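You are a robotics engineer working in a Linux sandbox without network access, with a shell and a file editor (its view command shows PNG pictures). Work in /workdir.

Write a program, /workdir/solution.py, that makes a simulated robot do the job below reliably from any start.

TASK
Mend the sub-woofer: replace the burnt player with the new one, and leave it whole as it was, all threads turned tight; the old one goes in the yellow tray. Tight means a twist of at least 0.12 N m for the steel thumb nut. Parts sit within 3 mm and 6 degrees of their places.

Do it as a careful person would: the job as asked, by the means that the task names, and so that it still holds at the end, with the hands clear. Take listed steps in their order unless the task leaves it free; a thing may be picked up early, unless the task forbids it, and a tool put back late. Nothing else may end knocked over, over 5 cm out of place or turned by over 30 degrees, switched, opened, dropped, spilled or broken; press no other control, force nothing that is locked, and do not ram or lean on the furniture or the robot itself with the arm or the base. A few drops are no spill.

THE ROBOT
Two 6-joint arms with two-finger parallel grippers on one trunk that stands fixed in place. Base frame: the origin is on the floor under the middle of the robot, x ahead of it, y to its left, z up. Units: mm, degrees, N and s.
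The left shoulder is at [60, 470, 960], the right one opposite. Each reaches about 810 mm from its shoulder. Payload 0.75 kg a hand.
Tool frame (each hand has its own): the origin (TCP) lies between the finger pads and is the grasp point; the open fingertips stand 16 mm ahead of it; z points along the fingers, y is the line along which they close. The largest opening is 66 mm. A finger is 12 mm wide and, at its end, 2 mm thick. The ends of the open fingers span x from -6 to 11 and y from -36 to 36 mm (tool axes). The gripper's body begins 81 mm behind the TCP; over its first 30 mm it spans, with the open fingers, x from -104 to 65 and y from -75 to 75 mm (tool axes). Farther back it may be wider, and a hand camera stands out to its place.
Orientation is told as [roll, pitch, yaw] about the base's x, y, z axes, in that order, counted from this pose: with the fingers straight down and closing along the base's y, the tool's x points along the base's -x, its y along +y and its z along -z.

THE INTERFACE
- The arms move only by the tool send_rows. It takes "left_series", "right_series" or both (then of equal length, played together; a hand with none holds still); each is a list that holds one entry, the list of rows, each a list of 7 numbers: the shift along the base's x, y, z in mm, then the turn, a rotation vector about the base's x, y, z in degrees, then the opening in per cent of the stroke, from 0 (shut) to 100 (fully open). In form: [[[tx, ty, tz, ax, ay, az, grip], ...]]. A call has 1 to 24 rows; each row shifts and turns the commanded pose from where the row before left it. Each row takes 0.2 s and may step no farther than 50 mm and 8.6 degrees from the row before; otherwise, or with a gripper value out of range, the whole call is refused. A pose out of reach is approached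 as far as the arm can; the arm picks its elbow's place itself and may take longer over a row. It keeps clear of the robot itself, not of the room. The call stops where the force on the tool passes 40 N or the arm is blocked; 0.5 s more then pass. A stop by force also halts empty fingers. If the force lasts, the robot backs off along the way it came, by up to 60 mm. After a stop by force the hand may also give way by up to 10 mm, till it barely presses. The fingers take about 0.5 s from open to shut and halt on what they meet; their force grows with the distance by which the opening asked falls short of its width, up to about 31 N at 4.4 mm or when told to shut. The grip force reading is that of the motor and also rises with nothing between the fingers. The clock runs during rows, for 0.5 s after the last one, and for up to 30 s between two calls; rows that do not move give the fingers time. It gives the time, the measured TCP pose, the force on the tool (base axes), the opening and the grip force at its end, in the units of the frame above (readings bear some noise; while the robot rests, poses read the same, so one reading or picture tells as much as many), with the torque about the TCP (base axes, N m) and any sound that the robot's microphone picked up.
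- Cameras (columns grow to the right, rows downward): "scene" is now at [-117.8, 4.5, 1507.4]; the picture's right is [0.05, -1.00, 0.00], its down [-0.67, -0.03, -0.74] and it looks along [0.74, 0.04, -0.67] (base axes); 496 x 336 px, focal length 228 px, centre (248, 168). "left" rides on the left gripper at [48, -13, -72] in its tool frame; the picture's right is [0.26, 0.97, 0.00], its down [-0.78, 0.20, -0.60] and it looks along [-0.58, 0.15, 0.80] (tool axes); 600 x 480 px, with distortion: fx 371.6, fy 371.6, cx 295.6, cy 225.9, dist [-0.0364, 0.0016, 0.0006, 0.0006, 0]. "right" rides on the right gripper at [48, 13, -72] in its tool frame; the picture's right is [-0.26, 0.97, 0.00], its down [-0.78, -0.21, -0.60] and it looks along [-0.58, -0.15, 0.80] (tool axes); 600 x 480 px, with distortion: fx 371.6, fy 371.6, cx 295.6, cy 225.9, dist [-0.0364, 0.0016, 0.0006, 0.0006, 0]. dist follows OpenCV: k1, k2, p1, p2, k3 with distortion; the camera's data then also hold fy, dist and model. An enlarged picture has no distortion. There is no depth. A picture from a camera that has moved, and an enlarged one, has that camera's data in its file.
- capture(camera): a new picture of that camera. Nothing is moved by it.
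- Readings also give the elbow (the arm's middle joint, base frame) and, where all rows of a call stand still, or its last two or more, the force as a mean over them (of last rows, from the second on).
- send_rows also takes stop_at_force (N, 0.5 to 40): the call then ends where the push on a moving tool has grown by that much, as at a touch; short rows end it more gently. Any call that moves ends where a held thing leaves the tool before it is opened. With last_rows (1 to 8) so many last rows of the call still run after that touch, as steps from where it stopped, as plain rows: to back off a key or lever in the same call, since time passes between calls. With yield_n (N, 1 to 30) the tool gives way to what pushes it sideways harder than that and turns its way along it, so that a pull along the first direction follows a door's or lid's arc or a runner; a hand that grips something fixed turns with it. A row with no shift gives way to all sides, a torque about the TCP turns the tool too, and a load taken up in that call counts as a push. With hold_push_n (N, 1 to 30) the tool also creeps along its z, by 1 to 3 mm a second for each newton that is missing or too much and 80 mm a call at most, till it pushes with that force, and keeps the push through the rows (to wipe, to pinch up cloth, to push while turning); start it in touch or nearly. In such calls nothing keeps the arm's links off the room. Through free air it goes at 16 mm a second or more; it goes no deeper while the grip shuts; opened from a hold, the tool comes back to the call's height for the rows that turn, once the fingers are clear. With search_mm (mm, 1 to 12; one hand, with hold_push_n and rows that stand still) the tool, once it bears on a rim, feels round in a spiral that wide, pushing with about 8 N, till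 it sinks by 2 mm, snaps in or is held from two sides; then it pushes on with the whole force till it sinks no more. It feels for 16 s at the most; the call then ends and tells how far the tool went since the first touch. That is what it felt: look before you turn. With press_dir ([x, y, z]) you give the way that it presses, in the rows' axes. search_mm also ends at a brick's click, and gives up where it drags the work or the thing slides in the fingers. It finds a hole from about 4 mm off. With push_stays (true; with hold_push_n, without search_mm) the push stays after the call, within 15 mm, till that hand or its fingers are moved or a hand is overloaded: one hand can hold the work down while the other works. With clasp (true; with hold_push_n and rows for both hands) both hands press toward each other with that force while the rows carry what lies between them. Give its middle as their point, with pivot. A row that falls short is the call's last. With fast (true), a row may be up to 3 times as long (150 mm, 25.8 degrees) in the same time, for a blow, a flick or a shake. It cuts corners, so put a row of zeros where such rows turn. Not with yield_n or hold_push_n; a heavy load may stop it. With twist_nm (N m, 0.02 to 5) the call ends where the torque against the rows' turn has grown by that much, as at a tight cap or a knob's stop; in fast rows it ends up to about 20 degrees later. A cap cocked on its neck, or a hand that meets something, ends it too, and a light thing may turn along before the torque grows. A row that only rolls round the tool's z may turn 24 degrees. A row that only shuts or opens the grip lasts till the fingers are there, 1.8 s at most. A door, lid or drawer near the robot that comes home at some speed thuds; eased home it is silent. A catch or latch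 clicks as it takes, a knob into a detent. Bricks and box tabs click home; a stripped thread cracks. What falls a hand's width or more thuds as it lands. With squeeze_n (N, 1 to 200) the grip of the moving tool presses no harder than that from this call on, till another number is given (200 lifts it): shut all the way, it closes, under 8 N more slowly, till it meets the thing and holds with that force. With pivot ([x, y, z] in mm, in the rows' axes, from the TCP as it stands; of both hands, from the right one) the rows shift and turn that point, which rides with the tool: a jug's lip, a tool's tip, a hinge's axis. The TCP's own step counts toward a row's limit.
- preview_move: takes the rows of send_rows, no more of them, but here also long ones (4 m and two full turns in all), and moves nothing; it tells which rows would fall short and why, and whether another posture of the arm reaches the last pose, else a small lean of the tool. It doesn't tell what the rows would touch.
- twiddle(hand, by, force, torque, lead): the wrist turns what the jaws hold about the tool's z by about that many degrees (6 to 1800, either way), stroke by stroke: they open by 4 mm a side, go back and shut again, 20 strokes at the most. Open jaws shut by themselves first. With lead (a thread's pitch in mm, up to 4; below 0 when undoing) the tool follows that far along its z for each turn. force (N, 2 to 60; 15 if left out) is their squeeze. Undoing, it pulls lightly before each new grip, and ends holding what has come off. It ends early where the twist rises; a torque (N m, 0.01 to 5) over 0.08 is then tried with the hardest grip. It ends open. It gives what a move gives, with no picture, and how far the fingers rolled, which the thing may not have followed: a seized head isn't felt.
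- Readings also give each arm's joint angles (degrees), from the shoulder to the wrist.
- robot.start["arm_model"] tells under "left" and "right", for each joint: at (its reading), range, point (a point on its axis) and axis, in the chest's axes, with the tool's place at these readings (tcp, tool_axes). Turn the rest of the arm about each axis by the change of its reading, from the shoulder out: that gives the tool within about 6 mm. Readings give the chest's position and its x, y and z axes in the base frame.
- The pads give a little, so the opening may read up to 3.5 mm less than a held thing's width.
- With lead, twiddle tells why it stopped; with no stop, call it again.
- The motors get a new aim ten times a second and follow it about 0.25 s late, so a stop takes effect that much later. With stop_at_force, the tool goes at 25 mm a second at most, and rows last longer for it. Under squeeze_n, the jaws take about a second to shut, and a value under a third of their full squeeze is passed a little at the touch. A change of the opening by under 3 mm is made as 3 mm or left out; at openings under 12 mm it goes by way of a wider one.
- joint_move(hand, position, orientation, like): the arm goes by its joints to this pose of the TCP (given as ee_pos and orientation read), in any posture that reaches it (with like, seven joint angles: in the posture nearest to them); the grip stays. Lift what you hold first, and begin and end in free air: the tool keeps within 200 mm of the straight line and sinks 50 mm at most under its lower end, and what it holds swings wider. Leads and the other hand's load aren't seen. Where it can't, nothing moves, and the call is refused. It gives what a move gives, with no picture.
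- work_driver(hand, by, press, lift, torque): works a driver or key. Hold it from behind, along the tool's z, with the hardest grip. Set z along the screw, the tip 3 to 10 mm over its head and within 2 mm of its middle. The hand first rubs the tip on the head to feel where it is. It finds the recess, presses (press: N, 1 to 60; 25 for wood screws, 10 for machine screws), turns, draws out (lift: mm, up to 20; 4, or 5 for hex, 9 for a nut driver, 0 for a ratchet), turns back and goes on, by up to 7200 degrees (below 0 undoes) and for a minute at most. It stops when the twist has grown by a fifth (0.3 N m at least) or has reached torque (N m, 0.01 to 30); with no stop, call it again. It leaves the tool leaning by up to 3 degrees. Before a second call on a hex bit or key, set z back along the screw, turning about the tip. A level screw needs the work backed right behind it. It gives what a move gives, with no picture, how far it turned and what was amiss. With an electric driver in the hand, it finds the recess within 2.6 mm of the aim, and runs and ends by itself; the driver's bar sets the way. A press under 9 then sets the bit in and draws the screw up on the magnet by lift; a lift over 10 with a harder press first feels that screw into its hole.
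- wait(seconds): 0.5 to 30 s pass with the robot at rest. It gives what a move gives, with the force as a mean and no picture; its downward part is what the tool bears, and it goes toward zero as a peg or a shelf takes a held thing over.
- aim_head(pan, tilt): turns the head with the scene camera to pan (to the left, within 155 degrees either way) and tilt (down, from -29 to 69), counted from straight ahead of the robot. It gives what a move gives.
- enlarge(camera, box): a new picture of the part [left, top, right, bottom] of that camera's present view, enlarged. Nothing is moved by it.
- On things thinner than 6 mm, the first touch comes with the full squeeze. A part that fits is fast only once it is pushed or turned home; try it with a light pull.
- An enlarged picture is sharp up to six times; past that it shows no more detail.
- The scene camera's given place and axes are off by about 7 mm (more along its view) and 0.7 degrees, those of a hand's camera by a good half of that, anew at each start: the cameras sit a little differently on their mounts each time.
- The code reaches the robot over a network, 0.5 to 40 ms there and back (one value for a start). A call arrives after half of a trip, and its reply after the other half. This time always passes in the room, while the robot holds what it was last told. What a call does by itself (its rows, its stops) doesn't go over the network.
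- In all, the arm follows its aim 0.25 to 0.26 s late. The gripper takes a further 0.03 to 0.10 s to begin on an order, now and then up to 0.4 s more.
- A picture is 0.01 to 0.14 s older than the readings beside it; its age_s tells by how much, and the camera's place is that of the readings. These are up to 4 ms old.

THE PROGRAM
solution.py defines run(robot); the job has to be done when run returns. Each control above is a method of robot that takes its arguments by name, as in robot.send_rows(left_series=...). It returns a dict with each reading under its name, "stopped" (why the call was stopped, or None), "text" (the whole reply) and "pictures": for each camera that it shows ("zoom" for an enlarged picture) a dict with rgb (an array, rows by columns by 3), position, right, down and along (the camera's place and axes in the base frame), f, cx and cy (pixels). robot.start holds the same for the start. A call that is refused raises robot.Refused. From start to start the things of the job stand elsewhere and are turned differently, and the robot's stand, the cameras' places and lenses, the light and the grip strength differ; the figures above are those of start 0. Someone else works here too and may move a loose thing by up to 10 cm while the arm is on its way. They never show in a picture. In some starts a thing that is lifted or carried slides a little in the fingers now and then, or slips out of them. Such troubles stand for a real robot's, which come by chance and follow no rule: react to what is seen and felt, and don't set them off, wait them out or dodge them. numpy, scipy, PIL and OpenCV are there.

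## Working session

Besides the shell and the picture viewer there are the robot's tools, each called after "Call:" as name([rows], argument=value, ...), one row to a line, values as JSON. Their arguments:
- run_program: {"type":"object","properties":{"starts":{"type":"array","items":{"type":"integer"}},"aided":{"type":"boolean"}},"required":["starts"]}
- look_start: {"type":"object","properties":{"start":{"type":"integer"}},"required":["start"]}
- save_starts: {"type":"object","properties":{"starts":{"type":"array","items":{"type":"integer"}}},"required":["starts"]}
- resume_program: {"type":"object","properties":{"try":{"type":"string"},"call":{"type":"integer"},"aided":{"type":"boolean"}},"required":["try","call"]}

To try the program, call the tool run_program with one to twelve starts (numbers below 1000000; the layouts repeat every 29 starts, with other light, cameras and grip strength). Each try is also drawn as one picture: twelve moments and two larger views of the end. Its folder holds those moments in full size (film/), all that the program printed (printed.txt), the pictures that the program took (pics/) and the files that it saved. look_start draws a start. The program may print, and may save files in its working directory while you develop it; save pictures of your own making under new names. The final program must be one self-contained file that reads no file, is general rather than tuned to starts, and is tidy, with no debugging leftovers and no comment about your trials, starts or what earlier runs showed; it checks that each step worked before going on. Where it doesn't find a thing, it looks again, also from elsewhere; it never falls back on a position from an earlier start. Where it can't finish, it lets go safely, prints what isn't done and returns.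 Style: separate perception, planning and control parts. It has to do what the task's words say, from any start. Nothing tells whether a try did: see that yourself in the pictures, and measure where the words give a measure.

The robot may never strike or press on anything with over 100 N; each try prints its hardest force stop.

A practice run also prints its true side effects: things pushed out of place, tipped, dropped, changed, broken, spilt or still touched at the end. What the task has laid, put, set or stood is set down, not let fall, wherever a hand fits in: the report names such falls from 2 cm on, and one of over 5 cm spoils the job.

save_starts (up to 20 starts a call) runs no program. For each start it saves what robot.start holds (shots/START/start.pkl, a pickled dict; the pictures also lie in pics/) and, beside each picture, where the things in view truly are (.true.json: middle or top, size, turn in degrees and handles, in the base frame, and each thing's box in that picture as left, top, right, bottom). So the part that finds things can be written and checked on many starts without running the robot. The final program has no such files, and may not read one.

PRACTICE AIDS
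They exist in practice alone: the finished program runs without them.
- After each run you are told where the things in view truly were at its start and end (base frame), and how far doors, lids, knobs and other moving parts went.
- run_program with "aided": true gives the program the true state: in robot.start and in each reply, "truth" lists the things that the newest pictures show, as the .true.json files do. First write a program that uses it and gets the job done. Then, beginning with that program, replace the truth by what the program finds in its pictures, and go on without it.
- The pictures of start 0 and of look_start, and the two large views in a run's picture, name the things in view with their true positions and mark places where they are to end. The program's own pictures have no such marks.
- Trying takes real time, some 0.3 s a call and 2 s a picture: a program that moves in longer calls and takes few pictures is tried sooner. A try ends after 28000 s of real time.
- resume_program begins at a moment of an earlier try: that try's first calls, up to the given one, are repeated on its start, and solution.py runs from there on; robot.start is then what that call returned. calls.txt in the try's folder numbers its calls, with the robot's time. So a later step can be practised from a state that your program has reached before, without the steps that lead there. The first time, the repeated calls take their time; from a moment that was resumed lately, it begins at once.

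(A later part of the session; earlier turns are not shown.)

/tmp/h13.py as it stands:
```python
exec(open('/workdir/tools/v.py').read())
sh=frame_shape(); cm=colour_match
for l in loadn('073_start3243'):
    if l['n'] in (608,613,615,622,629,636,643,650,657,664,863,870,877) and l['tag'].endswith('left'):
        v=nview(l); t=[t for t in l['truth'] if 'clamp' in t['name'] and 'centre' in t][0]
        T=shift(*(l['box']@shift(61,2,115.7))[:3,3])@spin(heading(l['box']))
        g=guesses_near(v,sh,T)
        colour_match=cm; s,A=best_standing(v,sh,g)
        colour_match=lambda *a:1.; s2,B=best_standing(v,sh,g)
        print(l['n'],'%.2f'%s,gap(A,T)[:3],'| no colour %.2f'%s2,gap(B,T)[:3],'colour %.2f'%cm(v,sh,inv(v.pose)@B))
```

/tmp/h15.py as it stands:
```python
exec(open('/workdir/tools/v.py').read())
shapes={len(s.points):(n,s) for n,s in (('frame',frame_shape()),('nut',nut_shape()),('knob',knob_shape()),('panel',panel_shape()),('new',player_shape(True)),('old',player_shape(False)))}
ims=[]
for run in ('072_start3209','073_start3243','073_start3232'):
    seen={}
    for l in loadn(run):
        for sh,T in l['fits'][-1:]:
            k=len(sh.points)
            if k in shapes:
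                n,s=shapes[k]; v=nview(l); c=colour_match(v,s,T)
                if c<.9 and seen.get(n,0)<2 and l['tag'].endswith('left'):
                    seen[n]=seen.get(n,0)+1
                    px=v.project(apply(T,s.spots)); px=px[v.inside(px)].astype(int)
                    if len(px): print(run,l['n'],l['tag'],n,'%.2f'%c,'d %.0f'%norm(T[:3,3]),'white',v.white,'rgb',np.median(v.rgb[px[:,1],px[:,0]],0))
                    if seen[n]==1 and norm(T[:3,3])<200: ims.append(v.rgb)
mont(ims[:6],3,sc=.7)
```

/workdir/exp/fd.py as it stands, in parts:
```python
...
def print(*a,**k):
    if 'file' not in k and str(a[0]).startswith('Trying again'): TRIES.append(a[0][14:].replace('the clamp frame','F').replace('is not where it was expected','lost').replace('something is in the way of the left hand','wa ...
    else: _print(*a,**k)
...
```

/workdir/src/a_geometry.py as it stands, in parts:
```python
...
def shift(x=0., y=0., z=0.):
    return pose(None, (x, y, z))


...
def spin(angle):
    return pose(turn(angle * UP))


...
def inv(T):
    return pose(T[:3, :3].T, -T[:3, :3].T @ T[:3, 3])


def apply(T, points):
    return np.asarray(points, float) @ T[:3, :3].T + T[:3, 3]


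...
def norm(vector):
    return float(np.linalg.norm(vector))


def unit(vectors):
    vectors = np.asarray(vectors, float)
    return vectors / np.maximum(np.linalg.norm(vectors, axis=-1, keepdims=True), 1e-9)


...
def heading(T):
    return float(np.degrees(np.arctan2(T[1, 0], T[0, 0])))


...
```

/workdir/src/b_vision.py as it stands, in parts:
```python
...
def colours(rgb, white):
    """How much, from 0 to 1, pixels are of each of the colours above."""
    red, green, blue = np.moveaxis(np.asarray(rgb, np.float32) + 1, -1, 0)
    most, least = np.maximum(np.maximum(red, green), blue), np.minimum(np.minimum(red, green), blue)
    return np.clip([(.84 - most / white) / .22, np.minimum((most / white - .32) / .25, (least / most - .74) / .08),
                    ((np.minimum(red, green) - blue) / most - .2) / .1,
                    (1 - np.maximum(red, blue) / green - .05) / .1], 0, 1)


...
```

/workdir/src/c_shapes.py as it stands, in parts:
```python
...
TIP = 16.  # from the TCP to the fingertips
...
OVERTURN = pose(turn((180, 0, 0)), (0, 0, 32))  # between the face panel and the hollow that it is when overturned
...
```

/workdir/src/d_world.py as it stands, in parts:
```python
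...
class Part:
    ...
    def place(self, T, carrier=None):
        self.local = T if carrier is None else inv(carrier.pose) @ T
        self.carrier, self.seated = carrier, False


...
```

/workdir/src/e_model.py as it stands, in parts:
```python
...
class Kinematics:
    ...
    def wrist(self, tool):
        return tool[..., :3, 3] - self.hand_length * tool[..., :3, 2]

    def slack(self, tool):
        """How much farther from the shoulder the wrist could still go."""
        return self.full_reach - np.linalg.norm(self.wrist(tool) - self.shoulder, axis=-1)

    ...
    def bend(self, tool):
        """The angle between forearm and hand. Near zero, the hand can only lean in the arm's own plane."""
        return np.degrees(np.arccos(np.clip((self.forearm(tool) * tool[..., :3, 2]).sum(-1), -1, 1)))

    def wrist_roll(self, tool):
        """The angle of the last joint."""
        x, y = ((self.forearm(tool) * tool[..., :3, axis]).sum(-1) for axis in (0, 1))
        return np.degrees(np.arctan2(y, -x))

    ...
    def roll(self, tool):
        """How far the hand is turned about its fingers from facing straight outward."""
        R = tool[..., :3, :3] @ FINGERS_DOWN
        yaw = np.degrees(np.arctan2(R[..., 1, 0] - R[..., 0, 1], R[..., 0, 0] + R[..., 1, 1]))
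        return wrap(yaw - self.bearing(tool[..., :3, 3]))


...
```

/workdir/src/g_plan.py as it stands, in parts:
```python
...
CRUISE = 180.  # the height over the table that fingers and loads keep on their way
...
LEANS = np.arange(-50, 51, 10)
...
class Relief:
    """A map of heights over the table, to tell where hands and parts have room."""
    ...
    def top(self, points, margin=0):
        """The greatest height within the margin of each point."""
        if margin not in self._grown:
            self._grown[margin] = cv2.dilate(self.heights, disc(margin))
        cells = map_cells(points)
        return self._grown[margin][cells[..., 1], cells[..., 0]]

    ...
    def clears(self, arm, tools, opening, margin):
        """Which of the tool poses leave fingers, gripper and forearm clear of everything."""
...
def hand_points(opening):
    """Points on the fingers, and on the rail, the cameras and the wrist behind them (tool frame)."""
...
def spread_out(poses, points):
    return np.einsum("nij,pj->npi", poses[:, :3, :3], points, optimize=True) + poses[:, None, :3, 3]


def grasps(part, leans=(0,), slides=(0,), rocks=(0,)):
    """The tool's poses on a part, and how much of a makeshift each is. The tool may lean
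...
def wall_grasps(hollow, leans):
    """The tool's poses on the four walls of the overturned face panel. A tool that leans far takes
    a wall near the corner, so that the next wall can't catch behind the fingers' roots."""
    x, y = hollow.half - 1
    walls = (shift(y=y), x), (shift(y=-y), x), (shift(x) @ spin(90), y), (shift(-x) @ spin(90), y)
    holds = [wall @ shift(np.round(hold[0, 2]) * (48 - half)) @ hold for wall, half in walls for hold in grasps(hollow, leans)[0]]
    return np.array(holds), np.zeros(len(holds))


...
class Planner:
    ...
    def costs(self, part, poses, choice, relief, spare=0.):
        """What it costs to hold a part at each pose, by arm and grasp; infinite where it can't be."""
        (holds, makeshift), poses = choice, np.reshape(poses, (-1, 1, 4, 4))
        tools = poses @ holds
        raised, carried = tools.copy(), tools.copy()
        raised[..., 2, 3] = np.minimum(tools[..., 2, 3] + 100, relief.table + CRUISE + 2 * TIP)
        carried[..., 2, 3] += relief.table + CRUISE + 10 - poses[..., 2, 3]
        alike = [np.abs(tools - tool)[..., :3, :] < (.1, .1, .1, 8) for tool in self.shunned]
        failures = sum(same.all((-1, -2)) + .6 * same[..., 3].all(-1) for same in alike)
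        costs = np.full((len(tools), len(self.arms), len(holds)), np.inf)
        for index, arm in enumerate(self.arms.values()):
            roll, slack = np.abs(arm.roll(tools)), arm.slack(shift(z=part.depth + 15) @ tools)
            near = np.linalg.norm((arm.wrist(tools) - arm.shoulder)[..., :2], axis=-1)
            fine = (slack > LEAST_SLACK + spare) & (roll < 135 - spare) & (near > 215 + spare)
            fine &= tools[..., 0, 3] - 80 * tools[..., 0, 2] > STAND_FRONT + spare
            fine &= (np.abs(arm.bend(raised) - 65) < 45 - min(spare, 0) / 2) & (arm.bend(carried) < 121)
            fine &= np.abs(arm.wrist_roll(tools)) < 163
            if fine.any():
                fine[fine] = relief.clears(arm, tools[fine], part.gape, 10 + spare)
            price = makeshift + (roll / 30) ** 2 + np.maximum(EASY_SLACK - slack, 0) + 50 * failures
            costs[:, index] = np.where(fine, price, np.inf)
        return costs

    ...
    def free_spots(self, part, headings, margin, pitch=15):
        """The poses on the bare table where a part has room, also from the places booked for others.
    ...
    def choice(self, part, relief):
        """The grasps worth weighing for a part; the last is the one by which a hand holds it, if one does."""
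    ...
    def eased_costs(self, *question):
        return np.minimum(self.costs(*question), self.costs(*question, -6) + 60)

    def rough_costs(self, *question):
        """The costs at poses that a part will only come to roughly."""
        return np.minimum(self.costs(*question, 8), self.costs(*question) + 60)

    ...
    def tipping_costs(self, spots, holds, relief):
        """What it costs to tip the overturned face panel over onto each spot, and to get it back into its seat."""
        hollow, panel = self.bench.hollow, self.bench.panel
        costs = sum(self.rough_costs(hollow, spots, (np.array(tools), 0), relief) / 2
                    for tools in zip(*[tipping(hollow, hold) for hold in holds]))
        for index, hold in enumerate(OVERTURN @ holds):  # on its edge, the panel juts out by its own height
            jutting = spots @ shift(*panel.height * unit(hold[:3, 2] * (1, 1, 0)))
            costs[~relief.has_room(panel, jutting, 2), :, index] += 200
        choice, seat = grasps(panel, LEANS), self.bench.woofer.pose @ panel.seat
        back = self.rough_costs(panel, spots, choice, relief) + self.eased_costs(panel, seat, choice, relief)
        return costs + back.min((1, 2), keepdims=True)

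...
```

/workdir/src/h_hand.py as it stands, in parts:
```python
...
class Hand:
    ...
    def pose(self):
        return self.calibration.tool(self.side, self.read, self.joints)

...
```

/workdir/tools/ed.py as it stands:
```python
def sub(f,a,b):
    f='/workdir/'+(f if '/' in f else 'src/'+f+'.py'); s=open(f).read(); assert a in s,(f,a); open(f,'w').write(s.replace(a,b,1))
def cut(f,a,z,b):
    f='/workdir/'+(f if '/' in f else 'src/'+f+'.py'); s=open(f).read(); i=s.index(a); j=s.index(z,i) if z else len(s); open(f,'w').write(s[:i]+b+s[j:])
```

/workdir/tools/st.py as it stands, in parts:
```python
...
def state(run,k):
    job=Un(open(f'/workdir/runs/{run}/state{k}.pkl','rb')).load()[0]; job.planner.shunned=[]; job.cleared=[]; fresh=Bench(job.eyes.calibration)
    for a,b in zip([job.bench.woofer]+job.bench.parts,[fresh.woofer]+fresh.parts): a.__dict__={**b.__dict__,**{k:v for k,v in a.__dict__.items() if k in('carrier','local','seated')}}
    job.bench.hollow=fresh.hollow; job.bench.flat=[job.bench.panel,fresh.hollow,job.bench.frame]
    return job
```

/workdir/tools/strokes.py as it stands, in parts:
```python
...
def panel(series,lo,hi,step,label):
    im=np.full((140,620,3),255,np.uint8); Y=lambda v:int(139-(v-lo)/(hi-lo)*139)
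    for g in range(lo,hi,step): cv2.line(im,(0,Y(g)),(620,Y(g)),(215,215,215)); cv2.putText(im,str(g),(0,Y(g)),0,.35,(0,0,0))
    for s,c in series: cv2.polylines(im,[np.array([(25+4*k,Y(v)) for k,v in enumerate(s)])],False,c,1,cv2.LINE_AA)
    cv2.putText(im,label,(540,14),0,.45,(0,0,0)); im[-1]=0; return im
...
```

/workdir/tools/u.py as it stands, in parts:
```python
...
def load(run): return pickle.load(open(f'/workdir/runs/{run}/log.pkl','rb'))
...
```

```bash
cd /workdir && python3 - <<'E'
exec(open('tools/ed.py').read())
sub('b_vision','''    return np.clip([(.84 - most / white) / .22, np.minimum((most / white - .32) / .25, (least / most - .74) / .08),
''','''    paleness = least / most + .13 * (red <= least)  # steel is bluish, and a camera's colour cast may add to that
    return np.clip([(.84 - most / white) / .22, np.minimum((most / white - .32) / .25, (paleness - .74) / .08),
''')
E
python3 /tmp/h13.py; python3 /tmp/h15.py; cat tools/flip2.py; cat tools/st.py; cat exp/pe.py
```

```text
608 0.75 [ 0.94968116 -1.49442942  0.06527413] | no colour 0.75 [ 0.94968116 -1.49442942  0.06527413] colour 1.00
613 0.86 [-0.37312639 -0.31166537 -0.40931201] | no colour 0.86 [-0.37312639 -0.31166537 -0.40931201] colour 1.00
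615 0.73 [-0.16033649  0.07612601  0.05739852] | no colour 0.73 [-0.16033649  0.07612601  0.05739852] colour 1.00
622 0.75 [ 0.48011249 -0.01908811 -0.19406132] | no colour 0.75 [ 0.48011249 -0.01908811 -0.19406132] colour 1.00
629 0.73 [ 0.36929658  0.05433422 -0.06889855] | no colour 0.73 [ 0.36929658  0.05433422 -0.06889855] colour 1.00
636 0.73 [-0.12296371  0.31447303  0.10820045] | no colour 0.73 [-0.12296371  0.31447303  0.10820045] colour 1.00
643 0.70 [ 0.54203306 -0.04638346 -0.28444895] | no colour 0.70 [ 0.54203306 -0.04638346 -0.28444895] colour 1.00
650 0.76 [-0.19748417  0.45766053  0.0872243 ] | no colour 0.76 [-0.19748417  0.45766053  0.0872243 ] colour 1.00
657 0.74 [ 0.50937616  0.22503579 -0.31383755] | no colour 0.74 [ 0.50937616  0.22503579 -0.31383755] colour 1.00
664 0.69 [ 0.77461149 -0.02907915 -0.26647005] | no colour 0.69 [ 0.77461149 -0.02907915 -0.26647005] colour 1.00
863 0.78 [ 2.52542375 -4.04185076  0.06971043] | no colour 0.78 [ 2.52542375 -4.04185076  0.06971043] colour 1.00
870 0.73 [ 2.04507661 -4.1933437  -0.07312539] | no colour 0.73 [ 2.04507661 -4.1933437  -0.07312539] colour 1.00
877 0.73 [ 1.57433634 -3.94823287 -0.05335224] | no colour 0.73 [ 1.57433634 -3.94823287 -0.05335224] colour 1.00
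073_start3243 832 11:left frame 0.80 d 121 white 158.0 rgb [63. 69. 75.]
073_start3232 1407 17:left knob 0.18 d 130 white 176.0 rgb [136.5 141.  136. ]
exec(open('/workdir/tools/st.py').read())
from multiprocessing import Pool
POSES=[(-12,214,0),(-49,222,-4),(-69,184,29),(-33,207,11),(-60,200,-8),(-20,250,15)]
def one(run):
    o=[]
    for x,y,a in POSES:
        job=state(run,5); b=job.bench; pl=job.planner; s=['']
        def put(T): b.hollow.place(T); b.panel.place(T@OVERTURN)
        def lay(part,base,places,prices=0.,loosen=None):
            g=pl.leg(part,places,prices); s[0]+='k' if 'knob' in part.name else 'n'; part.place(g.target)
        def turn_over():
            g=pl.righting()
            if g.last: s[0]+='EL'[int(abs(g.grasp[1,3])>60)]; return
            s[0]+='R'; put(shift(*np.random.normal(0,3,2),4)@g.target@spin(np.random.normal(0,2))); raise Mishap('')
        job.lay=lay; job.skills.turn_over=turn_over; put(b.woofer.pose@shift(x,y,4)@spin(a))
        for k in range(7):
            with suppress(Mishap): job.right_panel(); break
        else: s[0]+='--'
        o.append(s[0])
    return run[4:]+' '+' '.join(o)
with Pool(2) as p: R=p.map(one,sys.argv[1:],1)
print(*R,sep='\n')
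exec(open('/workdir/tools/v.py').read())
np.set_printoptions(precision=1,suppress=True,linewidth=200)
PX=None
def state(run,k):
    job=Un(open(f'/workdir/runs/{run}/state{k}.pkl','rb')).load()[0]; job.planner.shunned=[]; job.cleared=[]; fresh=Bench(job.eyes.calibration)
    for a,b in zip([job.bench.woofer]+job.bench.parts,[fresh.woofer]+fresh.parts): a.__dict__={**b.__dict__,**{k:v for k,v in a.__dict__.items() if k in('carrier','local','seated')}}
    job.bench.hollow=fresh.hollow; job.bench.flat=[job.bench.panel,fresh.hollow,job.bench.frame]
    return job
STOP=99; ATTEMPTS=10; RNG=np.random.default_rng(); ARMED=[]
@hook(Job,'attempt')
def _(f,s,step,*a):
    ARMED[:]=[1]*(CTX[-1] in ('5','16')); f(s,step,*a); ARMED.clear()
@hook(Job,'move_aside')
def _(f,s,p,o): f(s,p,o); say('** aside',p.name,p.pose[:2,3].round())
@hook(Hand,'come_down')
def _(f,h,way,aim):
    if h.load and h.load.name=='face panel' and ARMED and len(way)>14:
        B=inv(h.calibration.box()); T=inv(h.read)@h.load.pose; c=np.array([norm((B@w@T)[:2,3]) for w in way])
        if c.min()<45 and c.max()>170:
            ARMED.clear(); want=RNG.uniform(70,125)
            i=int(np.abs(c-want).argmin()) if want<60 else next(k for k in range(len(c)-1) if (c[k]-want)*(c[k+1]-want)<=0)
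            if want>=60:
                i+=1; d=(want-c[i-1])/(c[i]-c[i-1]); way=list(way); step=gap(way[i],way[i-1])
                way[i-1:i+3]=[moved(way[i-1],step*(d+k)) for k in (-1,0,1,2)] if norm(gap(way[i-1],way[i-2])[:2])>20 or d>.5 else way[i-1:i+3]
            aims=[h.aim]+list(way[:i+3]); steps=[]; grips=[]
            for k,(a,b) in enumerate(zip(aims,aims[1:])):
                s=split(gap(b,a),48); steps+=s; grips+=[h.grip if k<=i else 100.]*len(s)
            g=h.grip; say('** DROP at %.0f'%want)
            if len(steps)>20: h.send(steps[:-20],grips[:-20]); steps,grips=steps[-20:],grips[-20:]
            h.send(steps+[STILL]*4,grips+[100.]+[g]*3)
    return f(h,way,aim)
@hook(Eyes,'find_again')
def _(f,s,p):
    try: f(s,p)
    finally:
        t=[t for t in PX.truth or [] if p.name[-5:] in t['name'] and 'centre' in t]; B=inv(s.bench.woofer.pose)
        if p in s.bench.flat: say('** found',apply(B@p.pose,p.height/2*UP).round(),round(tilt(p.pose)),'true',*[(apply(B,t['centre']).round().tolist(),t.get('tilt')) for t in t])
_run=run
def run(robot):
    _run(robot); raise SystemExit('dev')
_say=say
def say(*a):
    if 'MISHAP' in str(a[0]): print('%4d %4.0f'%(PX.n,PX.t),*a,file=FULL,flush=True)
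    else: _say(*a)

EYES=[]
def snap(tag):
    e=EYES[0]; v=e.scene(np.r_[e.bench.woofer.pose[:2,3]+(-20,170),790],(170,260)); v.log['tag']='snap '+tag
    t=[t for t in PX.truth or [] if 'face panel' in t['name'] and 'centre' in t]
    say('snap',tag,*[(t['centre'],t['yaw'],t.get('tilt')) for t in t])
@hook(Skills,'turn_over')
def _(f,s):
    EYES[:]=[s.eyes]
    try: return f(s)
    finally: EYES.clear()
@hook(Planner,'righting')
def _(f,s):
    g=f(s); say('** righting',g.last,g.side,'EL'[int(abs(g.grasp[1,3])>60)],round(180-tilt(g.grasp)),g.target[:2,3].round(),round(heading(g.target))); return g
@hook(Hand,'sink')
def _(f,h,*a,**k):
    if EYES: snap('over')
    r=f(h,*a,**k)
    if EYES: snap('low %.0f w%.1f'%(r,h.opening))
    return r
@hook(Hand,'withdraw')
def _(f,h):
    if EYES: snap('drawn')
    f(h)
@hook(Skills,'lift')
def _(f,s,h,p,*a):
    if EYES: snap('grasped w%.1f'%h.opening)
    f(s,h,p,*a)
```

```bash
cd /workdir && for r in 073_start3220 073_start3231 073_start3236; do echo == $r; grep -n -E "STEP (5|16) |DROP|drop|MISHAP|no room|leg |see (face|over)" runs/$r/full.txt | awk '/STEP (5|16) /{p=1} p' | cut -c1-170 | head -48; done
```

```text
== 073_start3220
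69: 224  335 STEP 5 lift off the face panel
77: 288  421 ** DROP at 119
78: 289  425   ** MISHAP the face panel is not where it was expected ['offer', 'travel', 'send']
79: 295  431   see face panel 0.17 False
80: 295  431   see overturned face panel 0.59 [336.2 271.2 742.5]
82: 297  442   see overturned face panel 0.59 [ 0.4 -0.5  0.3 -0.5]
88: 312  468   ** MISHAP the overturned face panel is not where it was expected ['come_down', 'follow', 'send']
89: 314  473   see face panel 0.20 False
90: 314  473   see overturned face panel 0.60 [ -0.4   2.  -54.6  -1. ]
92: 314  473   ** MISHAP the face panel still lies on its face ['attempt', 'right_panel', 'turn_over']
93: 318  485   see overturned face panel 0.68 [ 0.3  0.2 -0.3  0. ]
102: 355  538   see face panel 0.87 [ 3.5 -4.5  0.2 -2.7] tilt [0. 0.] box [ 26.5 200.8   0.2]
133: 547  975   leg right stance [0. 0. 0.] lean 0 0.0 [ 404.8 -206.7] -2 True
136: 560  996   leg right stance [0. 0. 0.] lean 0 0.0 [ 404.8 -206.7] -2 True
142: 577 1020   leg right stance [0. 0. 0.] lean 0 0.0 [340.   -5.7] 7 True
144: 579 1023   leg right stance [0. 0. 0.] lean 0 0.0 [340.   -5.7] 7 True
149: 596 1047   leg right stance [0. 0. 0.] lean 0 0.0 [340.   -5.7] 7 True
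155: 614 1079   leg right stance [0. 0. 0.] lean 30 30.0 [ 550. -240.] 40 False
160: 637 1116   leg right stance [0. 0. 0.] lean 30 30.0 [ 550. -240.] 40 False
169: 668 1160   ** MISHAP the clamp frame is not where it was expected ['come_down', 'follow', 'send']
212:1342 2064 STEP 16 press the face panel home
213:1346 2077   no room no way was found to move the face panel ['mate', 'bring', 'leg']
214:1350 2082   no room no way was found to move the face panel ['mate', 'bring', 'leg']
215:1354 2087   no room no way was found to move the face panel ['mate', 'bring', 'leg']
216:1358 2092   no room no way was found to move the face panel ['mate', 'bring', 'leg']
217:1362 2097   no room no way was found to move the face panel ['mate', 'bring', 'leg']
218:1366 2102   no room no way was found to move the face panel ['mate', 'bring', 'leg']
219:1370 2107   no room no way was found to move the face panel ['mate', 'bring', 'leg']
220:1374 2111   no room no way was found to move the face panel ['mate', 'bring', 'leg']
221:1378 2116   no room no way was found to move the face panel ['mate', 'bring', 'leg']
222:1382 2121   no room no way was found to move the face panel ['mate', 'bring', 'leg']
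== 073_start3231
49: 202  293 STEP 5 lift off the face panel
57: 277  386 ** DROP at 93
58: 278  390   ** MISHAP the face panel is not where it was expected ['offer', 'travel', 'send']
59: 284  397   see face panel 0.23 False
60: 284  397   see overturned face panel 0.60 [345.  327.3 743.5]
62: 286  407   see overturned face panel 0.66 [-0.5 -0.1  0.1  0.1]
63: 286  407   no room no way was found to move the overturned face panel ['turn_over', 'righting', 'leg']
64: 286  407   no room no way was found to move the knob 3 ['lay', 'bring', 'leg']
65: 286  407   no room no way was found to move the new player ['lay', 'bring', 'leg']
74: 318  464   see overturned face panel 0.65 [-0.1 -0.3  0.1  0.1]
75: 318  464   no room no way was found to move the overturned face panel ['turn_over', 'righting', 'leg']
76: 318  464   no room no way was found to move the knob 3 ['lay', 'bring', 'leg']
77: 318  464   no room no way was found to move the new player ['lay', 'bring', 'leg']
86: 350  519   see overturned face panel 0.66 [ 0.1  0.1 -0.  -0.1]
87: 350  519   no room no way was found to move the overturned face panel ['turn_over', 'righting', 'leg']
88: 350  519   no room no way was found to move the knob 3 ['lay', 'bring', 'leg']
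89: 350  519   no room no way was found to move the new player ['lay', 'bring', 'leg']
90: 354  529   see overturned face panel 0.65 [ 0.  -0.2  0.1  0. ]
91: 354  529   no room no way was found to move the overturned face panel ['turn_over', 'righting', 'leg']
92: 354  529   no room no way was found to move the knob 3 ['lay', 'bring', 'leg']
93: 354  529   no room no way was found to move the new player ['lay', 'bring', 'leg']
94: 358  539   see overturned face panel 0.65 [-0.1  0.5 -0.2  0. ]
95: 358  539   no room no way was found to move the overturned face panel ['turn_over', 'righting', 'leg']
96: 358  539   no room no way was found to move the knob 3 ['lay', 'bring', 'leg']
97: 358  539   no room no way was found to move the new player ['lay', 'bring', 'leg']
98: 362  548   see overturned face panel 0.65 [-0.2 -0.3  0.1 -0. ]
99: 362  548   no room no way was found to move the overturned face panel ['turn_over', 'righting', 'leg']
100: 362  548   no room no way was found to move the knob 3 ['lay', 'bring', 'leg']
101: 362  548   no room no way was found to move the new player ['lay', 'bring', 'leg']
102: 366  557   see overturned face panel 0.65 [ 0.   0.1 -0.2  0.1]
103: 366  557   no room no way was found to move the overturned face panel ['turn_over', 'righting', 'leg']
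104: 366  557   no room no way was found to move the knob 3 ['lay', 'bring', 'leg']
105: 366  557   no room no way was found to move the new player ['lay', 'bring', 'leg']
106: 370  567   see overturned face panel 0.65 [ 0.2 -0.4  0.3 -0.2]
107: 370  567   no room no way was found to move the overturned face panel ['turn_over', 'righting', 'leg']
108: 370  567   no room no way was found to move the knob 3 ['lay', 'bring', 'leg']
109: 370  567   no room no way was found to move the new player ['lay', 'bring', 'leg']
110: 374  577   see overturned face panel 0.66 [-0.2  0.  -0.3  0.1]
111: 374  577   no room no way was found to move the overturned face panel ['turn_over', 'righting', 'leg']
112: 374  577   no room no way was found to move the knob 3 ['lay', 'bring', 'leg']
113: 374  577   no room no way was found to move the new player ['lay', 'bring', 'leg']
== 073_start3236
35: 153  212 STEP 5 lift off the face panel
40: 197  270   ** MISHAP stopped in row 2 (left hand): the held thing left the tool; the commanded pose is now the measured one ['pull', 'inch', 'send']
42: 198  271   ** MISHAP stopped in row 1 (left hand): the held thing left the tool; the commanded pose is now the measured one ['lift_off', 'ease', 'send']
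46: 233  314 ** DROP at 103
47: 234  318   ** MISHAP the face panel is not where it was expected ['offer', 'travel', 'send']
48: 240  325   see face panel 0.21 False
49: 240  325   see overturned face panel 0.67 [395.6 362.6 743.1]
51: 242  334   see overturned face panel 0.72 [ 0.7  0.4  0.6 -0. ]
60: 281  383   see face panel 0.20 False
61: 281  383   see overturned face panel 0.74 [ 3.  -4.   4.4 -1.4]
63: 281  383   ** MISHAP the face panel still lies on its face ['attempt', 'right_panel', 'turn_over']
64: 285  394   see overturned face panel 0.75 [ 0.3  0.1 -0.8 -0.1]
73: 324  446   see face panel 0.85 [  0.2 -12.5  -0.4  -1.6] tilt [0. 0.] box [ -0.2 188.   -0.4]
98: 499  858   leg left stance [0. 0. 0.] lean 20 20.0 [357.6 -66.2] -13 True
101: 513  874   leg left stance [0. 0. 0.] lean 20 20.0 [357.6 -66.2] -13 True
107: 533  902   leg left stance [8. 0. 0.] lean 20 20.0 [366.  115.9] -1 True
109: 535  904   leg left stance [8. 0. 0.] lean 20 20.0 [366.  115.9] -1 True
113: 547  922   leg left stance [0. 0. 0.] lean 20 20.0 [366.  115.9] -1 True
151:1122 1721 STEP 16 press the face panel home
152:1126 1728   see face panel 0.82 [-3.2  0.1  0.7  0.2]
153:1129 1736   see face panel 0.64 [-1.1 -0.2  0.3 -0. ]
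156:1139 1747 ** DROP at 79
157:1141 1758   ** MISHAP the face panel is not where it was expected ['offer', 'travel', 'send']
158:1147 1764   see face panel 0.22 False
159:1147 1764   see overturned face panel 0.25 False
160:1149 1774   see face panel 0.24 False
161:1149 1774   see overturned face panel 0.38 False
162:1151 1784   see face panel 0.26 False
163:1151 1784   see overturned face panel 0.27 False
164:1153 1794   see face panel 0.23 False
165:1153 1794   see overturned face panel 0.69 [  49.8   23.6    8.4 -165.6]
167:1155 1802   see overturned face panel 0.78 [-0.2 -1.4 -1.9  0. ]
177:1198 1856   see face panel 0.20 False
178:1198 1856   see overturned face panel 0.71 [-0.7 -0.2  3.2  0.3]
180:1198 1856   ** MISHAP the face panel still lies on its face ['attempt', 'right_panel', 'turn_over']
181:1202 1865   see overturned face panel 0.71 [ 0.6  0.2 -0.9  0. ]
190:1238 1903   see face panel 0.19 False
191:1238 1903   see overturned face panel 0.70 [ 0.6 -1.   3.5  0.5]
193:1238 1903   ** MISHAP the face panel still lies on its face ['attempt', 'right_panel', 'turn_over']
194:1242 1913   see overturned face panel 0.71 [ 1.2  0.4 -2.3 -0.2]
203:1278 1953   see face panel 0.20 False
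204:1278 1953   see overturned face panel 0.71 [ 0.9 -2.6  3.4  0.1]
206:1278 1953   ** MISHAP the face panel still lies on its face ['attempt', 'right_panel', 'turn_over']
207:1282 1962   see overturned face panel 0.72 [ 0.3 -0.2 -1.1 -0. ]
217:1320 2006   see face panel 0.19 False
218:1320 2006   see overturned face panel 0.70 [ 0.4 -1.6  3.5  1. ]
220:1320 2006   ** MISHAP the face panel still lies on its face ['attempt', 'right_panel', 'turn_over']
221:1324 2016   see overturned face panel 0.72 [ 0.5  0.1 -1.  -0. ]
```

```bash
cd /workdir && sed -n 93,106p runs/073_start3220/full.txt | cut -c1-170; cat > /tmp/h18.py <<'E'
exec(open('/workdir/tools/st.py').read())
for k in (6,16):
    job=state('073_start3220',k); b=job.bench; pl=job.planner; p=b.panel
    print(k,'box',b.woofer.pose[:3,3],heading(b.woofer.pose),'panel',p.pose[:3,3],heading(p.pose),'ring',apply(p.pose,p.hold))
    relief=Relief(b,p); ch=grasps(p,LEANS)
    print(pl.eased_costs(p,p.pose,ch,relief)[0]); print(pl.eased_costs(p,b.woofer.pose@p.seat,ch,relief)[0])
    arm=pl.arms['left']; tools=p.pose@ch[0]
    print('roll',arm.roll(tools)); print('slack',arm.slack(tools)); print('near',np.linalg.norm((arm.wrist(tools) - arm.shoulder)[..., :2], axis=-1)); print('front',tools[..., 0, 3] - 80 * tools[..., 0, 2]); print('clear',relief.clears(arm,tools,66,4)); print('wr',arm.wrist_roll(tools))
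E
python3 /tmp/h18.py
```

```text
 318  485   see overturned face panel 0.68 [ 0.3  0.2 -0.3  0. ]
 318  485 ** righting True left L 33 [355. 245.] -75
 324  499   load m0.50 n42 [-0.7  0.1 -0.8  0.4  0.2  0.3] w 2.4
 326  499 snap grasped w2.4 ([351.0, 251.0, 758.0], 0.0, 177)
 330  503   pull (5, 16, 8) True Fmin -7.8 w 2.4
 335  515 snap over ([373.0, 176.0, 874.0], -166.0, 68)
 344  523   sink left 1.9 xy [0.1 0.4] F [-6.3  4.   8. ]
 346  523 snap low 2 w2.4 ([369.0, 174.0, 845.0], -166.0, 68)
 350  529 snap drawn ([354.0, 243.0, 760.0], -168.0, 0)
 355  538   see face panel 0.87 [ 3.5 -4.5  0.2 -2.7] tilt [0. 0.] box [ 26.5 200.8   0.2]
 355  538 ** found [ 26. 201.  20.] 0 true ([22.0, 204.0, 20.0], 0)
 355  538 STEP 6 undo thumb nut 1
 363  563   settle 6 [0.4 0.2 1.4] [-0.8 -0.4 -0.5] slack 56
 406  708   pull (3, 9) True Fmin -2.8 w 19.7
6 box [364.1  38.1 739.5] 9.068022411267542 panel [358.5 240.5 739.7] -77.73532722285998 ring [371.7 179.9 772. ]
[[inf inf inf inf inf inf inf inf inf inf inf inf inf inf inf inf inf inf inf inf inf inf]
 [inf inf inf inf inf inf inf inf inf inf inf inf inf inf inf inf inf inf inf inf inf inf]]
[[  inf   inf   inf   inf   inf   inf   inf   inf   inf   inf   inf  51.2  41.1  31.1  21.1  13.9  34.1   inf   inf   inf   inf   inf]
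 [ 52.2  49.8  62.4   inf   inf   inf   inf   inf   inf   inf   inf   inf   inf   inf   inf   inf   inf   inf   inf 138.6 126.2 130.3]]
roll [  56.1   55.9   55.7   55.5   55.3   55.    54.8   54.6   54.4   54.2   54.1 -125.7 -125.5 -125.3 -125.1 -124.9 -124.6 -124.4 -124.2 -124.  -123.8 -123.6]
slack [244.2 239.6 230.  216.  198.6 178.5 156.7 134.  111.2  89.1  68.1  69.8  90.9 113.1 135.8 158.5 180.2 200.1 217.3 230.9 240.2 244.3]
near [358.9 365.8 375.9 389.5 406.5 426.4 448.5 471.6 494.6 516.3 535.7 534.2 514.6 492.8 469.7 446.7 424.7 405.  388.2 374.9 365.1 358.5]
front [303.8 315.1 328.  342.3 357.5 373.2 388.8 403.8 417.9 430.6 441.5 439.6 428.4 415.4 401.1 385.9 370.3 354.7 339.6 325.5 312.8 301.9]
clear [False False False False False False False False False False False False False False False False False False False False False False]
wr [-141.  -126.9 -108.3  -87.3  -68.8  -55.   -45.8  -39.9  -36.2  -34.3  -33.8  146.1  145.6  143.7  140.   134.   124.6  110.8   92.    71.1   52.5   38.5]
16 box [356.2  35.3 742.3] 6.474609662882296 panel [358.5 240.5 739.7] -77.73532722285998 ring [371.7 179.9 772. ]
[[inf inf inf inf inf inf inf inf inf inf inf inf inf inf inf inf inf inf inf inf inf inf]
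 [inf inf inf inf inf inf inf inf inf inf inf inf inf inf inf inf inf inf inf inf inf inf]]
[[  inf   inf   inf   inf   inf   inf   inf   inf   inf   inf   inf  51.3  41.3  31.3  21.3  14.8  34.4   inf   inf   inf   inf   inf]
 [ 51.9  41.9  50.5 126.3   inf   inf   inf   inf   inf   inf   inf   inf   inf   inf   inf   inf   inf   inf 143.5 127.7 121.2 131.2]]
roll [  56.1   55.9   55.7   55.5   55.3   55.    54.8   54.6   54.4   54.2   54.1 -125.7 -125.5 -125.3 -125.1 -124.9 -124.6 -124.4 -124.2 -124.  -123.8 -123.6]
slack [244.2 239.6 230.  216.  198.6 178.5 156.7 134.  111.2  89.1  68.1  69.8  90.9 113.1 135.8 158.5 180.2 200.1 217.3 230.9 240.2 244.3]
near [358.9 365.8 375.9 389.5 406.5 426.4 448.5 471.6 494.6 516.3 535.7 534.2 514.6 492.8 469.7 446.7 424.7 405.  388.2 374.9 365.1 358.5]
front [303.8 315.1 328.  342.3 357.5 373.2 388.8 403.8 417.9 430.6 441.5 439.6 428.4 415.4 401.1 385.9 370.3 354.7 339.6 325.5 312.8 301.9]
clear [False False False False False False False False False False False False False False False False False False False False False False]
wr [-141.  -126.9 -108.3  -87.3  -68.8  -55.   -45.8  -39.9  -36.2  -34.3  -33.8  146.1  145.6  143.7  140.   134.   124.6  110.8   92.    71.1   52.5   38.5]
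```

```bash
cd /workdir && grep -E "righting|found|snap drawn" runs/073_start3236/full.txt | cut -c1-150 | tail -12; cat > /tmp/h19.py <<'E'
exec(open('/workdir/tools/st.py').read())
job=state('073_start3236',16); b=job.bench; pl=job.planner; p=b.hollow
relief=Relief(b,b.panel); choice = wall_grasps(p, (-47, -40, -33, 33, 40, 47))
spots=pl.free_spots(b.panel, range(0, 360, 15), 6); spots = spots[spots[:, 0, 3] < b.woofer.pose[0, 3] + 90]
cheapest=pl.tipping_costs(spots,choice[0],relief).min(0); print(cheapest)
arm=pl.arms['left']
for T in (shift(430,380,b.table)@spin(-30),shift(431,378,b.table+3)@spin(-29.5),shift(430,380,b.table+3)@spin(-30)):
    c=pl.eased_costs(p,T,choice,relief)[0]; print(c[0]); k=np.isfinite(cheapest[0]); tools=(T@choice[0])[k]
    raised, carried = tools.copy(), tools.copy()
    raised[..., 2, 3] = np.minimum(tools[..., 2, 3] + 100, relief.table + CRUISE + 2 * TIP)
    carried[..., 2, 3] += relief.table + CRUISE + 10 - T[2, 3]
    print('roll',arm.roll(tools),'slack',arm.slack(tools),'near',np.linalg.norm((arm.wrist(tools) - arm.shoulder)[..., :2], axis=-1),'clear',relief.clears(arm,tools,p.gape,4),'wr',arm.wrist_roll(tools),'bend',arm.bend(raised),arm.bend(carried))
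E
python3 /tmp/h19.py; cat src/e_model.py | sed -n 1,75p
```

```text
1362 2059 ** found [ 32. 241.  15.] 177 true ([33.0, 242.0, 15.0], 177)
1366 2069 ** righting False left L 20 [430. 380.] -30
1383 2096 ** found [ 20. 242.  15.] 180 true ([20.0, 243.0, 15.0], 177)
1387 2106 ** righting False left L 20 [430. 380.] -30
1423 2144 snap drawn ([436.0, 383.0, 759.0], 61.0, 177)
1427 2152 ** found [ 38. 247.  15.] 177 true ([38.0, 247.0, 15.0], 177)
1431 2162 ** righting False left L 20 [430. 380.] -30
1466 2201 snap drawn ([434.0, 379.0, 758.0], 60.0, 177)
1470 2209 ** found [ 36. 241.  13.] 180 true ([36.0, 242.0, 15.0], 177)
1474 2219 ** righting False left L 20 [430. 380.] -30
1509 2260 snap drawn ([429.0, 381.0, 758.0], 61.0, 177)
1513 2267 ** found [ 30. 243.  14.] 180 true ([31.0, 244.0, 15.0], 177)
[[ inf  inf  inf  inf  inf  inf  inf  inf  inf  inf  inf  inf  inf  inf  inf  inf  inf  inf  inf  inf  inf  inf  inf  inf  inf  inf  inf  inf  inf  inf 43.1  inf  inf  inf  inf  inf 34.8  inf  inf
   inf  inf  inf  inf  inf  inf  inf  inf  inf]
 [ inf  inf  inf  inf  inf  inf  inf  inf  inf  inf  inf  inf  inf  inf  inf  inf  inf  inf  inf  inf  inf  inf  inf  inf  inf  inf  inf  inf  inf  inf  inf  inf  inf  inf  inf  inf  inf  inf  inf
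   inf  inf  inf  inf  inf  inf  inf  inf  inf]]
[ inf  inf  inf  inf  inf  inf  inf  inf  inf  inf  inf  inf  inf  inf  inf  inf  inf  inf  inf  inf  inf  inf  inf  inf  inf  inf  inf  inf  inf  inf  inf  inf  inf  inf  inf  inf  6.1  6.1  6.1
  inf  inf  inf  inf  inf  inf 12.4 72.3  inf]
roll [-106.7   74.4] slack [ 52.6 328.3] near [550.3 271.6] clear [False  True] wr [ 132.4 -161.3] bend [97.2 64. ] [106.9  77.3]
[ inf  inf  inf  inf  inf  inf  inf  inf  inf  inf  inf  inf  inf  inf  inf  inf  inf  inf  inf  inf  inf  inf  inf  inf  inf  inf  inf  inf  inf  inf  inf  inf  inf  inf  inf  inf  6.3  6.3  6.2
  inf  inf  inf  inf  inf  inf 12.2 12.1  inf]
roll [-106.1   75.4] slack [ 52.8 325.1] near [550.4 275.5] clear [False  True] wr [ 131.8 -160.3] bend [97.2 65. ] [106.6  77.8]
[ inf  inf  inf  inf  inf  inf  inf  inf  inf  inf  inf  inf  inf  inf  inf  inf  inf  inf  inf  inf  inf  inf  inf  inf  inf  inf  inf  inf  inf  inf  inf  inf  inf  inf  inf  inf  6.1  6.1  6.1
  inf  inf  inf  inf  inf  inf 12.4 12.3  inf]
roll [-106.7   74.4] slack [ 52.9 328.9] near [550.3 271.6] clear [False  True] wr [ 132.2 -160.7] bend [97.5 64.4] [106.9  77.3]
# ======================================================================================
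# Estimation: where the hands truly are
# ======================================================================================

class Kinematics:
    """One arm as its motors read it. Joint vectors leave out the seventh, fixed joint."""
    MOVING = [0, 1, 3, 4, 5, 6]

    def __init__(self, start, side):
        model = start["arm_model"][side]
        chest = pose(np.array(start["chest axes"], float).T, start["chest position"])
        self.home = np.array(model["at"])[self.MOVING]
        self.limits = np.array(model["range"])[self.MOVING]
        self.axes = unit(np.array(model["axis"])[self.MOVING] @ chest[:3, :3].T)
        self.points = apply(chest, np.array(model["point"])[self.MOVING])
        self.tool = chest @ pose(Rotation.from_matrix(np.array(model["tool_axes"]).T).as_matrix(), model["tcp"])
        self.shoulder, elbow, wrist = self.points[[1, 2, 4]]
        self.hand_length = norm(self.tool[:3, 3] - wrist)
        self.full_reach = norm(elbow - self.shoulder) + norm(wrist - elbow)

    def chain(self, joints):
        """The tool's pose, and each joint's axis and a point on it."""
        T, axes, points = np.eye(4), [], []
        for axis, point, angle in zip(self.axes, self.points, joints - self.home):
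            axes.append(T[:3, :3] @ axis)
            points.append(apply(T, point))
            R = turn(axis * angle)
            T = T @ pose(R, point - R @ point)
        return T @ self.tool, np.array(axes), np.array(points)

    def jacobian(self, joints):
        tool, axes, points = self.chain(joints)
        return np.r_[np.radians(np.cross(axes, tool[:3, 3] - points)).T, axes.T]

    def solve(self, goal, joints):
        for _ in range(40):
            error = gap(goal, self.chain(joints)[0])
            if norm(error) < .01:
                break
            J = self.jacobian(joints)
            step = np.linalg.solve(J.T @ J + 1e-3 * np.eye(6), J.T @ error)
            joints = joints + step / max(1, np.abs(step).max() / 12)
        return joints

    def wrist(self, tool):
        return tool[..., :3, 3] - self.hand_length * tool[..., :3, 2]

    def slack(self, tool):
        """How much farther from the shoulder the wrist could still go."""
        return self.full_reach - np.linalg.norm(self.wrist(tool) - self.shoulder, axis=-1)

    def forearm(self, tool):
        way = self.wrist(tool) - self.shoulder
        reach = np.linalg.norm(way, axis=-1, keepdims=True)
        pitch = np.arcsin(way[..., 2:] / reach) - np.arccos(np.minimum(reach / self.full_reach, 1))
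        return np.cos(pitch) * self.outward(self.wrist(tool)) + np.sin(pitch) * UP

    def bend(self, tool):
        """The angle between forearm and hand. Near zero, the hand can only lean in the arm's own plane."""
        return np.degrees(np.arccos(np.clip((self.forearm(tool) * tool[..., :3, 2]).sum(-1), -1, 1)))

    def wrist_roll(self, tool):
        """The angle of the last joint."""
        x, y = ((self.forearm(tool) * tool[..., :3, axis]).sum(-1) for axis in (0, 1))
        return np.degrees(np.arctan2(y, -x))

    def outward(self, place):
        return unit((place - self.shoulder) * (1, 1, 0))

    def bearing(self, place):
        away = place - self.shoulder
        return np.degrees(np.arctan2(away[..., 1], away[..., 0]))

    def roll(self, tool):
        """How far the hand is turned about its fingers from facing straight outward."""
```

```bash
cd /workdir && python3 - <<'E'
exec(open('tools/ed.py').read())
sub('g_plan','''            fine &= (np.abs(arm.bend(raised) - 65) < 45 - min(spare, 0) / 2) & (arm.bend(carried) < 121)
            fine &= np.abs(arm.wrist_roll(tools)) < 163
''','''            fine &= (np.abs(arm.bend(raised) - 65) < 45 + leeway / 2) & (arm.bend(carried) < 121 + leeway / 3)
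            fine &= np.abs(arm.wrist_roll(tools)) < 163 - spare * 2 / 3
''')
sub('g_plan','''        costs = np.full((len(tools), len(self.arms), len(holds)), np.inf)
''','''        costs, leeway = np.full((len(tools), len(self.arms), len(holds)), np.inf), max(-spare, 0)
''')
sub('g_plan','''    holds = [wall @ shift(np.round(hold[0, 2]) * (48 - half)) @ hold for wall, half in walls for hold in grasps(hollow, leans)[0]]
''','''    holds = [wall @ shift(np.round(hold[0, 2]) * (48 - half)) @ hold
             for wall, half in walls for hold in grasps(hollow, leans)[0]]
''')
E
cat > /tmp/h20.py <<'E'
exec(open('/workdir/tools/st.py').read())
job=state('073_start3220',5); b=job.bench; pl=job.planner; p=b.hollow
T=shift(336.5,273,b.table+3)@spin(90); 
for h in (-90,90):
    T=shift(336.5,273,b.table+3)@spin(h); p.place(T); b.panel.place(T@OVERTURN)
    relief=Relief(b,b.panel); choice = wall_grasps(p, (-47, -40, -33, 33, 40, 47)); pl.booked.clear()
    spots=pl.free_spots(b.panel, range(0, 360, 15), 6); spots = spots[spots[:, 0, 3] < b.woofer.pose[0, 3] + 90]
    put=pl.tipping_costs(spots,choice[0],relief)+pl.eased_costs(p,T,choice,relief)
    c=put.min((1,2)); ch=grasps(b.panel,LEANS)
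    for k in c.argsort()[:8]: print(h,spots[k][:2,3],round(heading(spots[k])),'%.0f'%c[k],[ '%.0f'%pl.costs(b.panel,spots[k],ch,relief,s).min() for s in (0,4,8,12)])
E
python3 /tmp/h20.py; grep -n "range" start0/pics/*.json | head -2; python3 -c "
import pickle,glob
s=pickle.load(open(sorted(glob.glob('/workdir/shots/*/start.pkl'))[0],'rb')); print(s['arm_model']['left']['range'])"
```

```text
-90 [325. 245.] 90 inf ['1', '1', '1', '1']
-90 [325. 245.] -90 inf ['2', '2', '2', '2']
-90 [325. 260.] 90 inf ['1', '1', '1', '1']
-90 [325. 260.] -90 inf ['2', '2', '2', '2']
-90 [325. 275.] 90 inf ['1', '1', '1', '1']
-90 [325. 275.] -90 inf ['2', '2', '2', '2']
-90 [340. 215.] 0 inf ['3', '3', '3', '3']
-90 [340. 215.] 180 inf ['2', '2', '2', '2']
90 [325. 245.] 90 inf ['1', '1', '1', '1']
90 [325. 245.] -90 inf ['2', '2', '2', '2']
90 [325. 260.] 90 inf ['1', '1', '1', '1']
90 [325. 260.] -90 inf ['2', '2', '2', '2']
90 [325. 275.] 90 inf ['1', '1', '1', '1']
90 [325. 275.] -90 inf ['2', '2', '2', '2']
90 [340. 215.] 0 inf ['3', '3', '3', '3']
90 [340. 215.] 180 inf ['2', '2', '2', '2']
[[-175.0, 175.0], [-104.0, 70.0], [0.0, 0.0], [2.0, 178.0], [-175.0, 175.0], [-105.0, 126.0], [-175.0, 175.0]]
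```

```bash
cd /workdir && sed -i "s/state('073_start3220',5)/state('073_start3220',6)/; s/shift(336.5,273,b.table+3)@spin(h)/shift(*xy,b.table+3)@spin(h)/; s/for h in (-90,90):/for h,xy in ((90,(351,251)),(-90,(351,251))):/" /tmp/h20.py && python3 /tmp/h20.py
```

```text
90 [340. 230.] 105 249 ['3', '3', '3', '3']
90 [340. 245.] 105 280 ['2', '2', '2', '2']
90 [355. 245.] 105 280 ['2', '2', '2', '2']
90 [325. 245.] 90 inf ['1', '1', '1', '1']
90 [325. 275.] 90 inf ['1', '1', '1', '1']
90 [325. 275.] -90 inf ['2', '2', '2', '2']
90 [325. 260.] 90 inf ['1', '1', '1', '1']
90 [325. 245.] -90 inf ['2', '2', '2', '2']
-90 [340. 245.] -75 304 ['4', '4', '4', '16']
-90 [355. 245.] -75 304 ['17', '17', '17', 'inf']
-90 [325. 260.] 90 inf ['1', '1', '1', '1']
-90 [325. 245.] 90 inf ['1', '1', '1', '1']
-90 [325. 275.] 90 inf ['1', '1', '1', '1']
-90 [325. 275.] -90 inf ['2', '2', '2', '2']
-90 [340. 215.] 0 inf ['3', '3', '3', '3']
-90 [325. 245.] -90 inf ['2', '2', '2', '2']
```

```bash
cd /workdir && cat > /tmp/h21.py <<'E'
exec(open('/workdir/tools/st.py').read())
job=state('073_start3220',6); b=job.bench; pl=job.planner; p=b.panel; arm=pl.arms['left']
relief=Relief(b,p); ch=grasps(p,LEANS)
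for T in (shift(355,245,b.table)@spin(-75),p.pose):
    tools=T@ch[0][:11]; f,body=hand_points(66)
    for m in (18,10,4):
        F=spread_out(tools,f); B=spread_out(tools,body)
        wrist = arm.wrist(tools)[:, None]; fo = wrist + unit(arm.shoulder - wrist) * np.arange(0, 241, 40)[:, None]
        print(m,'fing',(F[...,2]-b.table-relief.top(F,m/5)).min(1).round(),'body',(B[...,2]-b.table-relief.top(B,m)).min(1).round())
    k=(B[5,:,2]-b.table-relief.top(B[5],4)).argmin(); print(body[k],apply(inv(b.woofer.pose),B[5,k]))
    k=(F[5,:,2]-b.table-relief.top(F[5],.8)).argmin(); print(f[k],apply(inv(b.woofer.pose),F[5,k]))
E
python3 /tmp/h21.py; cat src/f_ground.py | head -30
```

```text
18 fing [-44. -34. -24. -17. -11.  -8.  11.  12.  10.   5.  33.] body [-62. -36. -22.  -2.   3.   6.   3. -11. -19. -29. -41.]
10 fing [-44. -34. -24. -17. -11.  -8.  11.  12.  10.   5.  33.] body [-35. -20. -10.  -2.   3.   6.   3.  -4. -19. -29. -41.]
4 fing [-44. -34. -24. -17.   3.   7.  11.  12.  10.   5.  33.] body [-35. -20. -10.  -2.   3.   6.   3.  -3. -19. -21. -16.]
[-16. -75. -68.] [ 55.2  71.3 116.3]
[ 24.2 -72.4 -69. ] [ 15.   69.7 117.3]
18 fing [-51. -43. -24. -17. -25.  -8.  -4.  -3.  -5.  -8. -14.] body [-47. -35. -22. -18.  -2.   4.   3. -10. -19. -29. -41.]
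10 fing [-51. -43. -24. -17. -25.  -8.  -4.  -3.  -5.  -8. -14.] body [-35. -20. -10.  -2.   4.   6.   3.  -4. -19. -29. -41.]
4 fing [-44. -33. -24. -17. -11.  -8.  -4.  -3.  -5.  -8.  -2.] body [-35. -20. -10.  -2.   4.   6.   3.  -4. -19. -29. -41.]
[-16. -75. -68.] [ 51.6  64.9 116.5]
[ 21.2 -65.8 -54. ] [ 13.9  72.1 102.5]
# ======================================================================================
# Perception: the table
# ======================================================================================

MAP_X, MAP_Y, MAP_CELL = (100, 800), (-640, 640), 2.
LOW, TALL = 12., 120.  # heights given to what is beside the bare table, and to what stands on it


def map_cells(points):
    cells = np.round((points[..., :2] - (MAP_X[0], MAP_Y[0])) / MAP_CELL)
    return np.clip(cells, 0, np.r_[np.diff(MAP_X), np.diff(MAP_Y)] / MAP_CELL - 1).astype(np.int32)


def disc(radius):
    return cv2.getStructuringElement(cv2.MORPH_ELLIPSE, (2 * int(radius / MAP_CELL) + 1,) * 2)


def cleaned(mask, gaps, specks):
    """The mask with gaps filled and specks removed, each up to that radius."""
    filled = cv2.morphologyEx(mask.astype(np.uint8), cv2.MORPH_CLOSE, disc(gaps))
    return cv2.morphologyEx(filled, cv2.MORPH_OPEN, disc(specks))


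def ground_map(view, things, table):
    """A map that is 0 on bare table. What the known things hide is taken to be bare."""
    rgb, seen = view.overhead(np.arange(*MAP_X, MAP_CELL), np.arange(*MAP_Y, MAP_CELL), table)
    eye, known = view.pose[:3, 3], np.zeros(seen.shape, np.uint8)
    for thing in things:
        corners = apply(thing.pose, np.concatenate(thing.shape.corners))
        behind = eye + (corners - eye) * (eye[2] - table) / (eye[2] - corners[:, 2:])
```

```bash
cd /workdir && python3 - <<'E'
exec(open('tools/ed.py').read())
sub('g_plan','''        back = self.rough_costs(panel, spots, choice, relief) + self.eased_costs(panel, seat, choice, relief)
''','''        back = self.rough_costs(panel, shift(z=-4) @ spots, choice, relief) + self.eased_costs(panel, seat, choice, relief)
''')
E
R=$(ls runs | grep -E "^073_" | tr '\n' ' '); (time python3 tools/flip2.py $R) > /tmp/f2new.txt 2>&1; cat /tmp/f2new.txt
```

```text
start3220 RL RL L L RL RL
start3222 RE RE RE RE RE RE
start3223 kE E E kRE kRE kRL
start3226 kRE kkRE kL kRE kRE kkRE
start3227 E E L RL E RL
start3231 knRRL nkkRE nkkRE knL knE nkkRE
start3232 kRL kRL L L kRL kRL
start3233 RE E E E L E
start3236 RE RE RE RE RE RE
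start3237 RL E L L E E
start3240 RL E L L E E
start3243 kRE kkRE kL kRE kRE kkRE

real	2m41.515s
user	4m32.039s
sys	0m29.864s
```

```bash
cd /workdir && (time python3 tools/dry.py $(cat /tmp/all29.txt)) > /tmp/dry74.txt 2>&1; diff <(cut -c1-200 /tmp/dry72.txt) <(cut -c1-200 /tmp/dry74.txt) | cut -c1-220 | head -30; head -3 /tmp/dry74.txt | cut -c1-220
```

```text
1c1
< l 054_start87 slide [-85.  50.] l30 sl57 burnt:l30/0 new p:r40/0> new p:l40/0> new p:l0/0 slide [ 88. -44.] l30 sl-35
---
> l 054_start87 slide [-85.  50.] l30 sl57 burnt:l30/0 new p:r40/0> new p:l10/16 slide [ 88. -44.] l30 sl-35
29a30,33
> 
> real	2m22.450s
> user	3m13.767s
> sys	0m8.356s
l 054_start87 slide [-85.  50.] l30 sl57 burnt:l30/0 new p:r40/0> new p:l10/16 slide [ 88. -44.] l30 sl-35
l 055_start146 slide [-95. 110.] r30 sl31 burnt:r0/0 new p:r0/0 slide [  98. -104.] r30 sl-109
l 054_start89 slide [-70.  50.] l19 sl58 burnt:l19/0 new p:l30/0 slide [ 73. -44.] l19 sl-24
```

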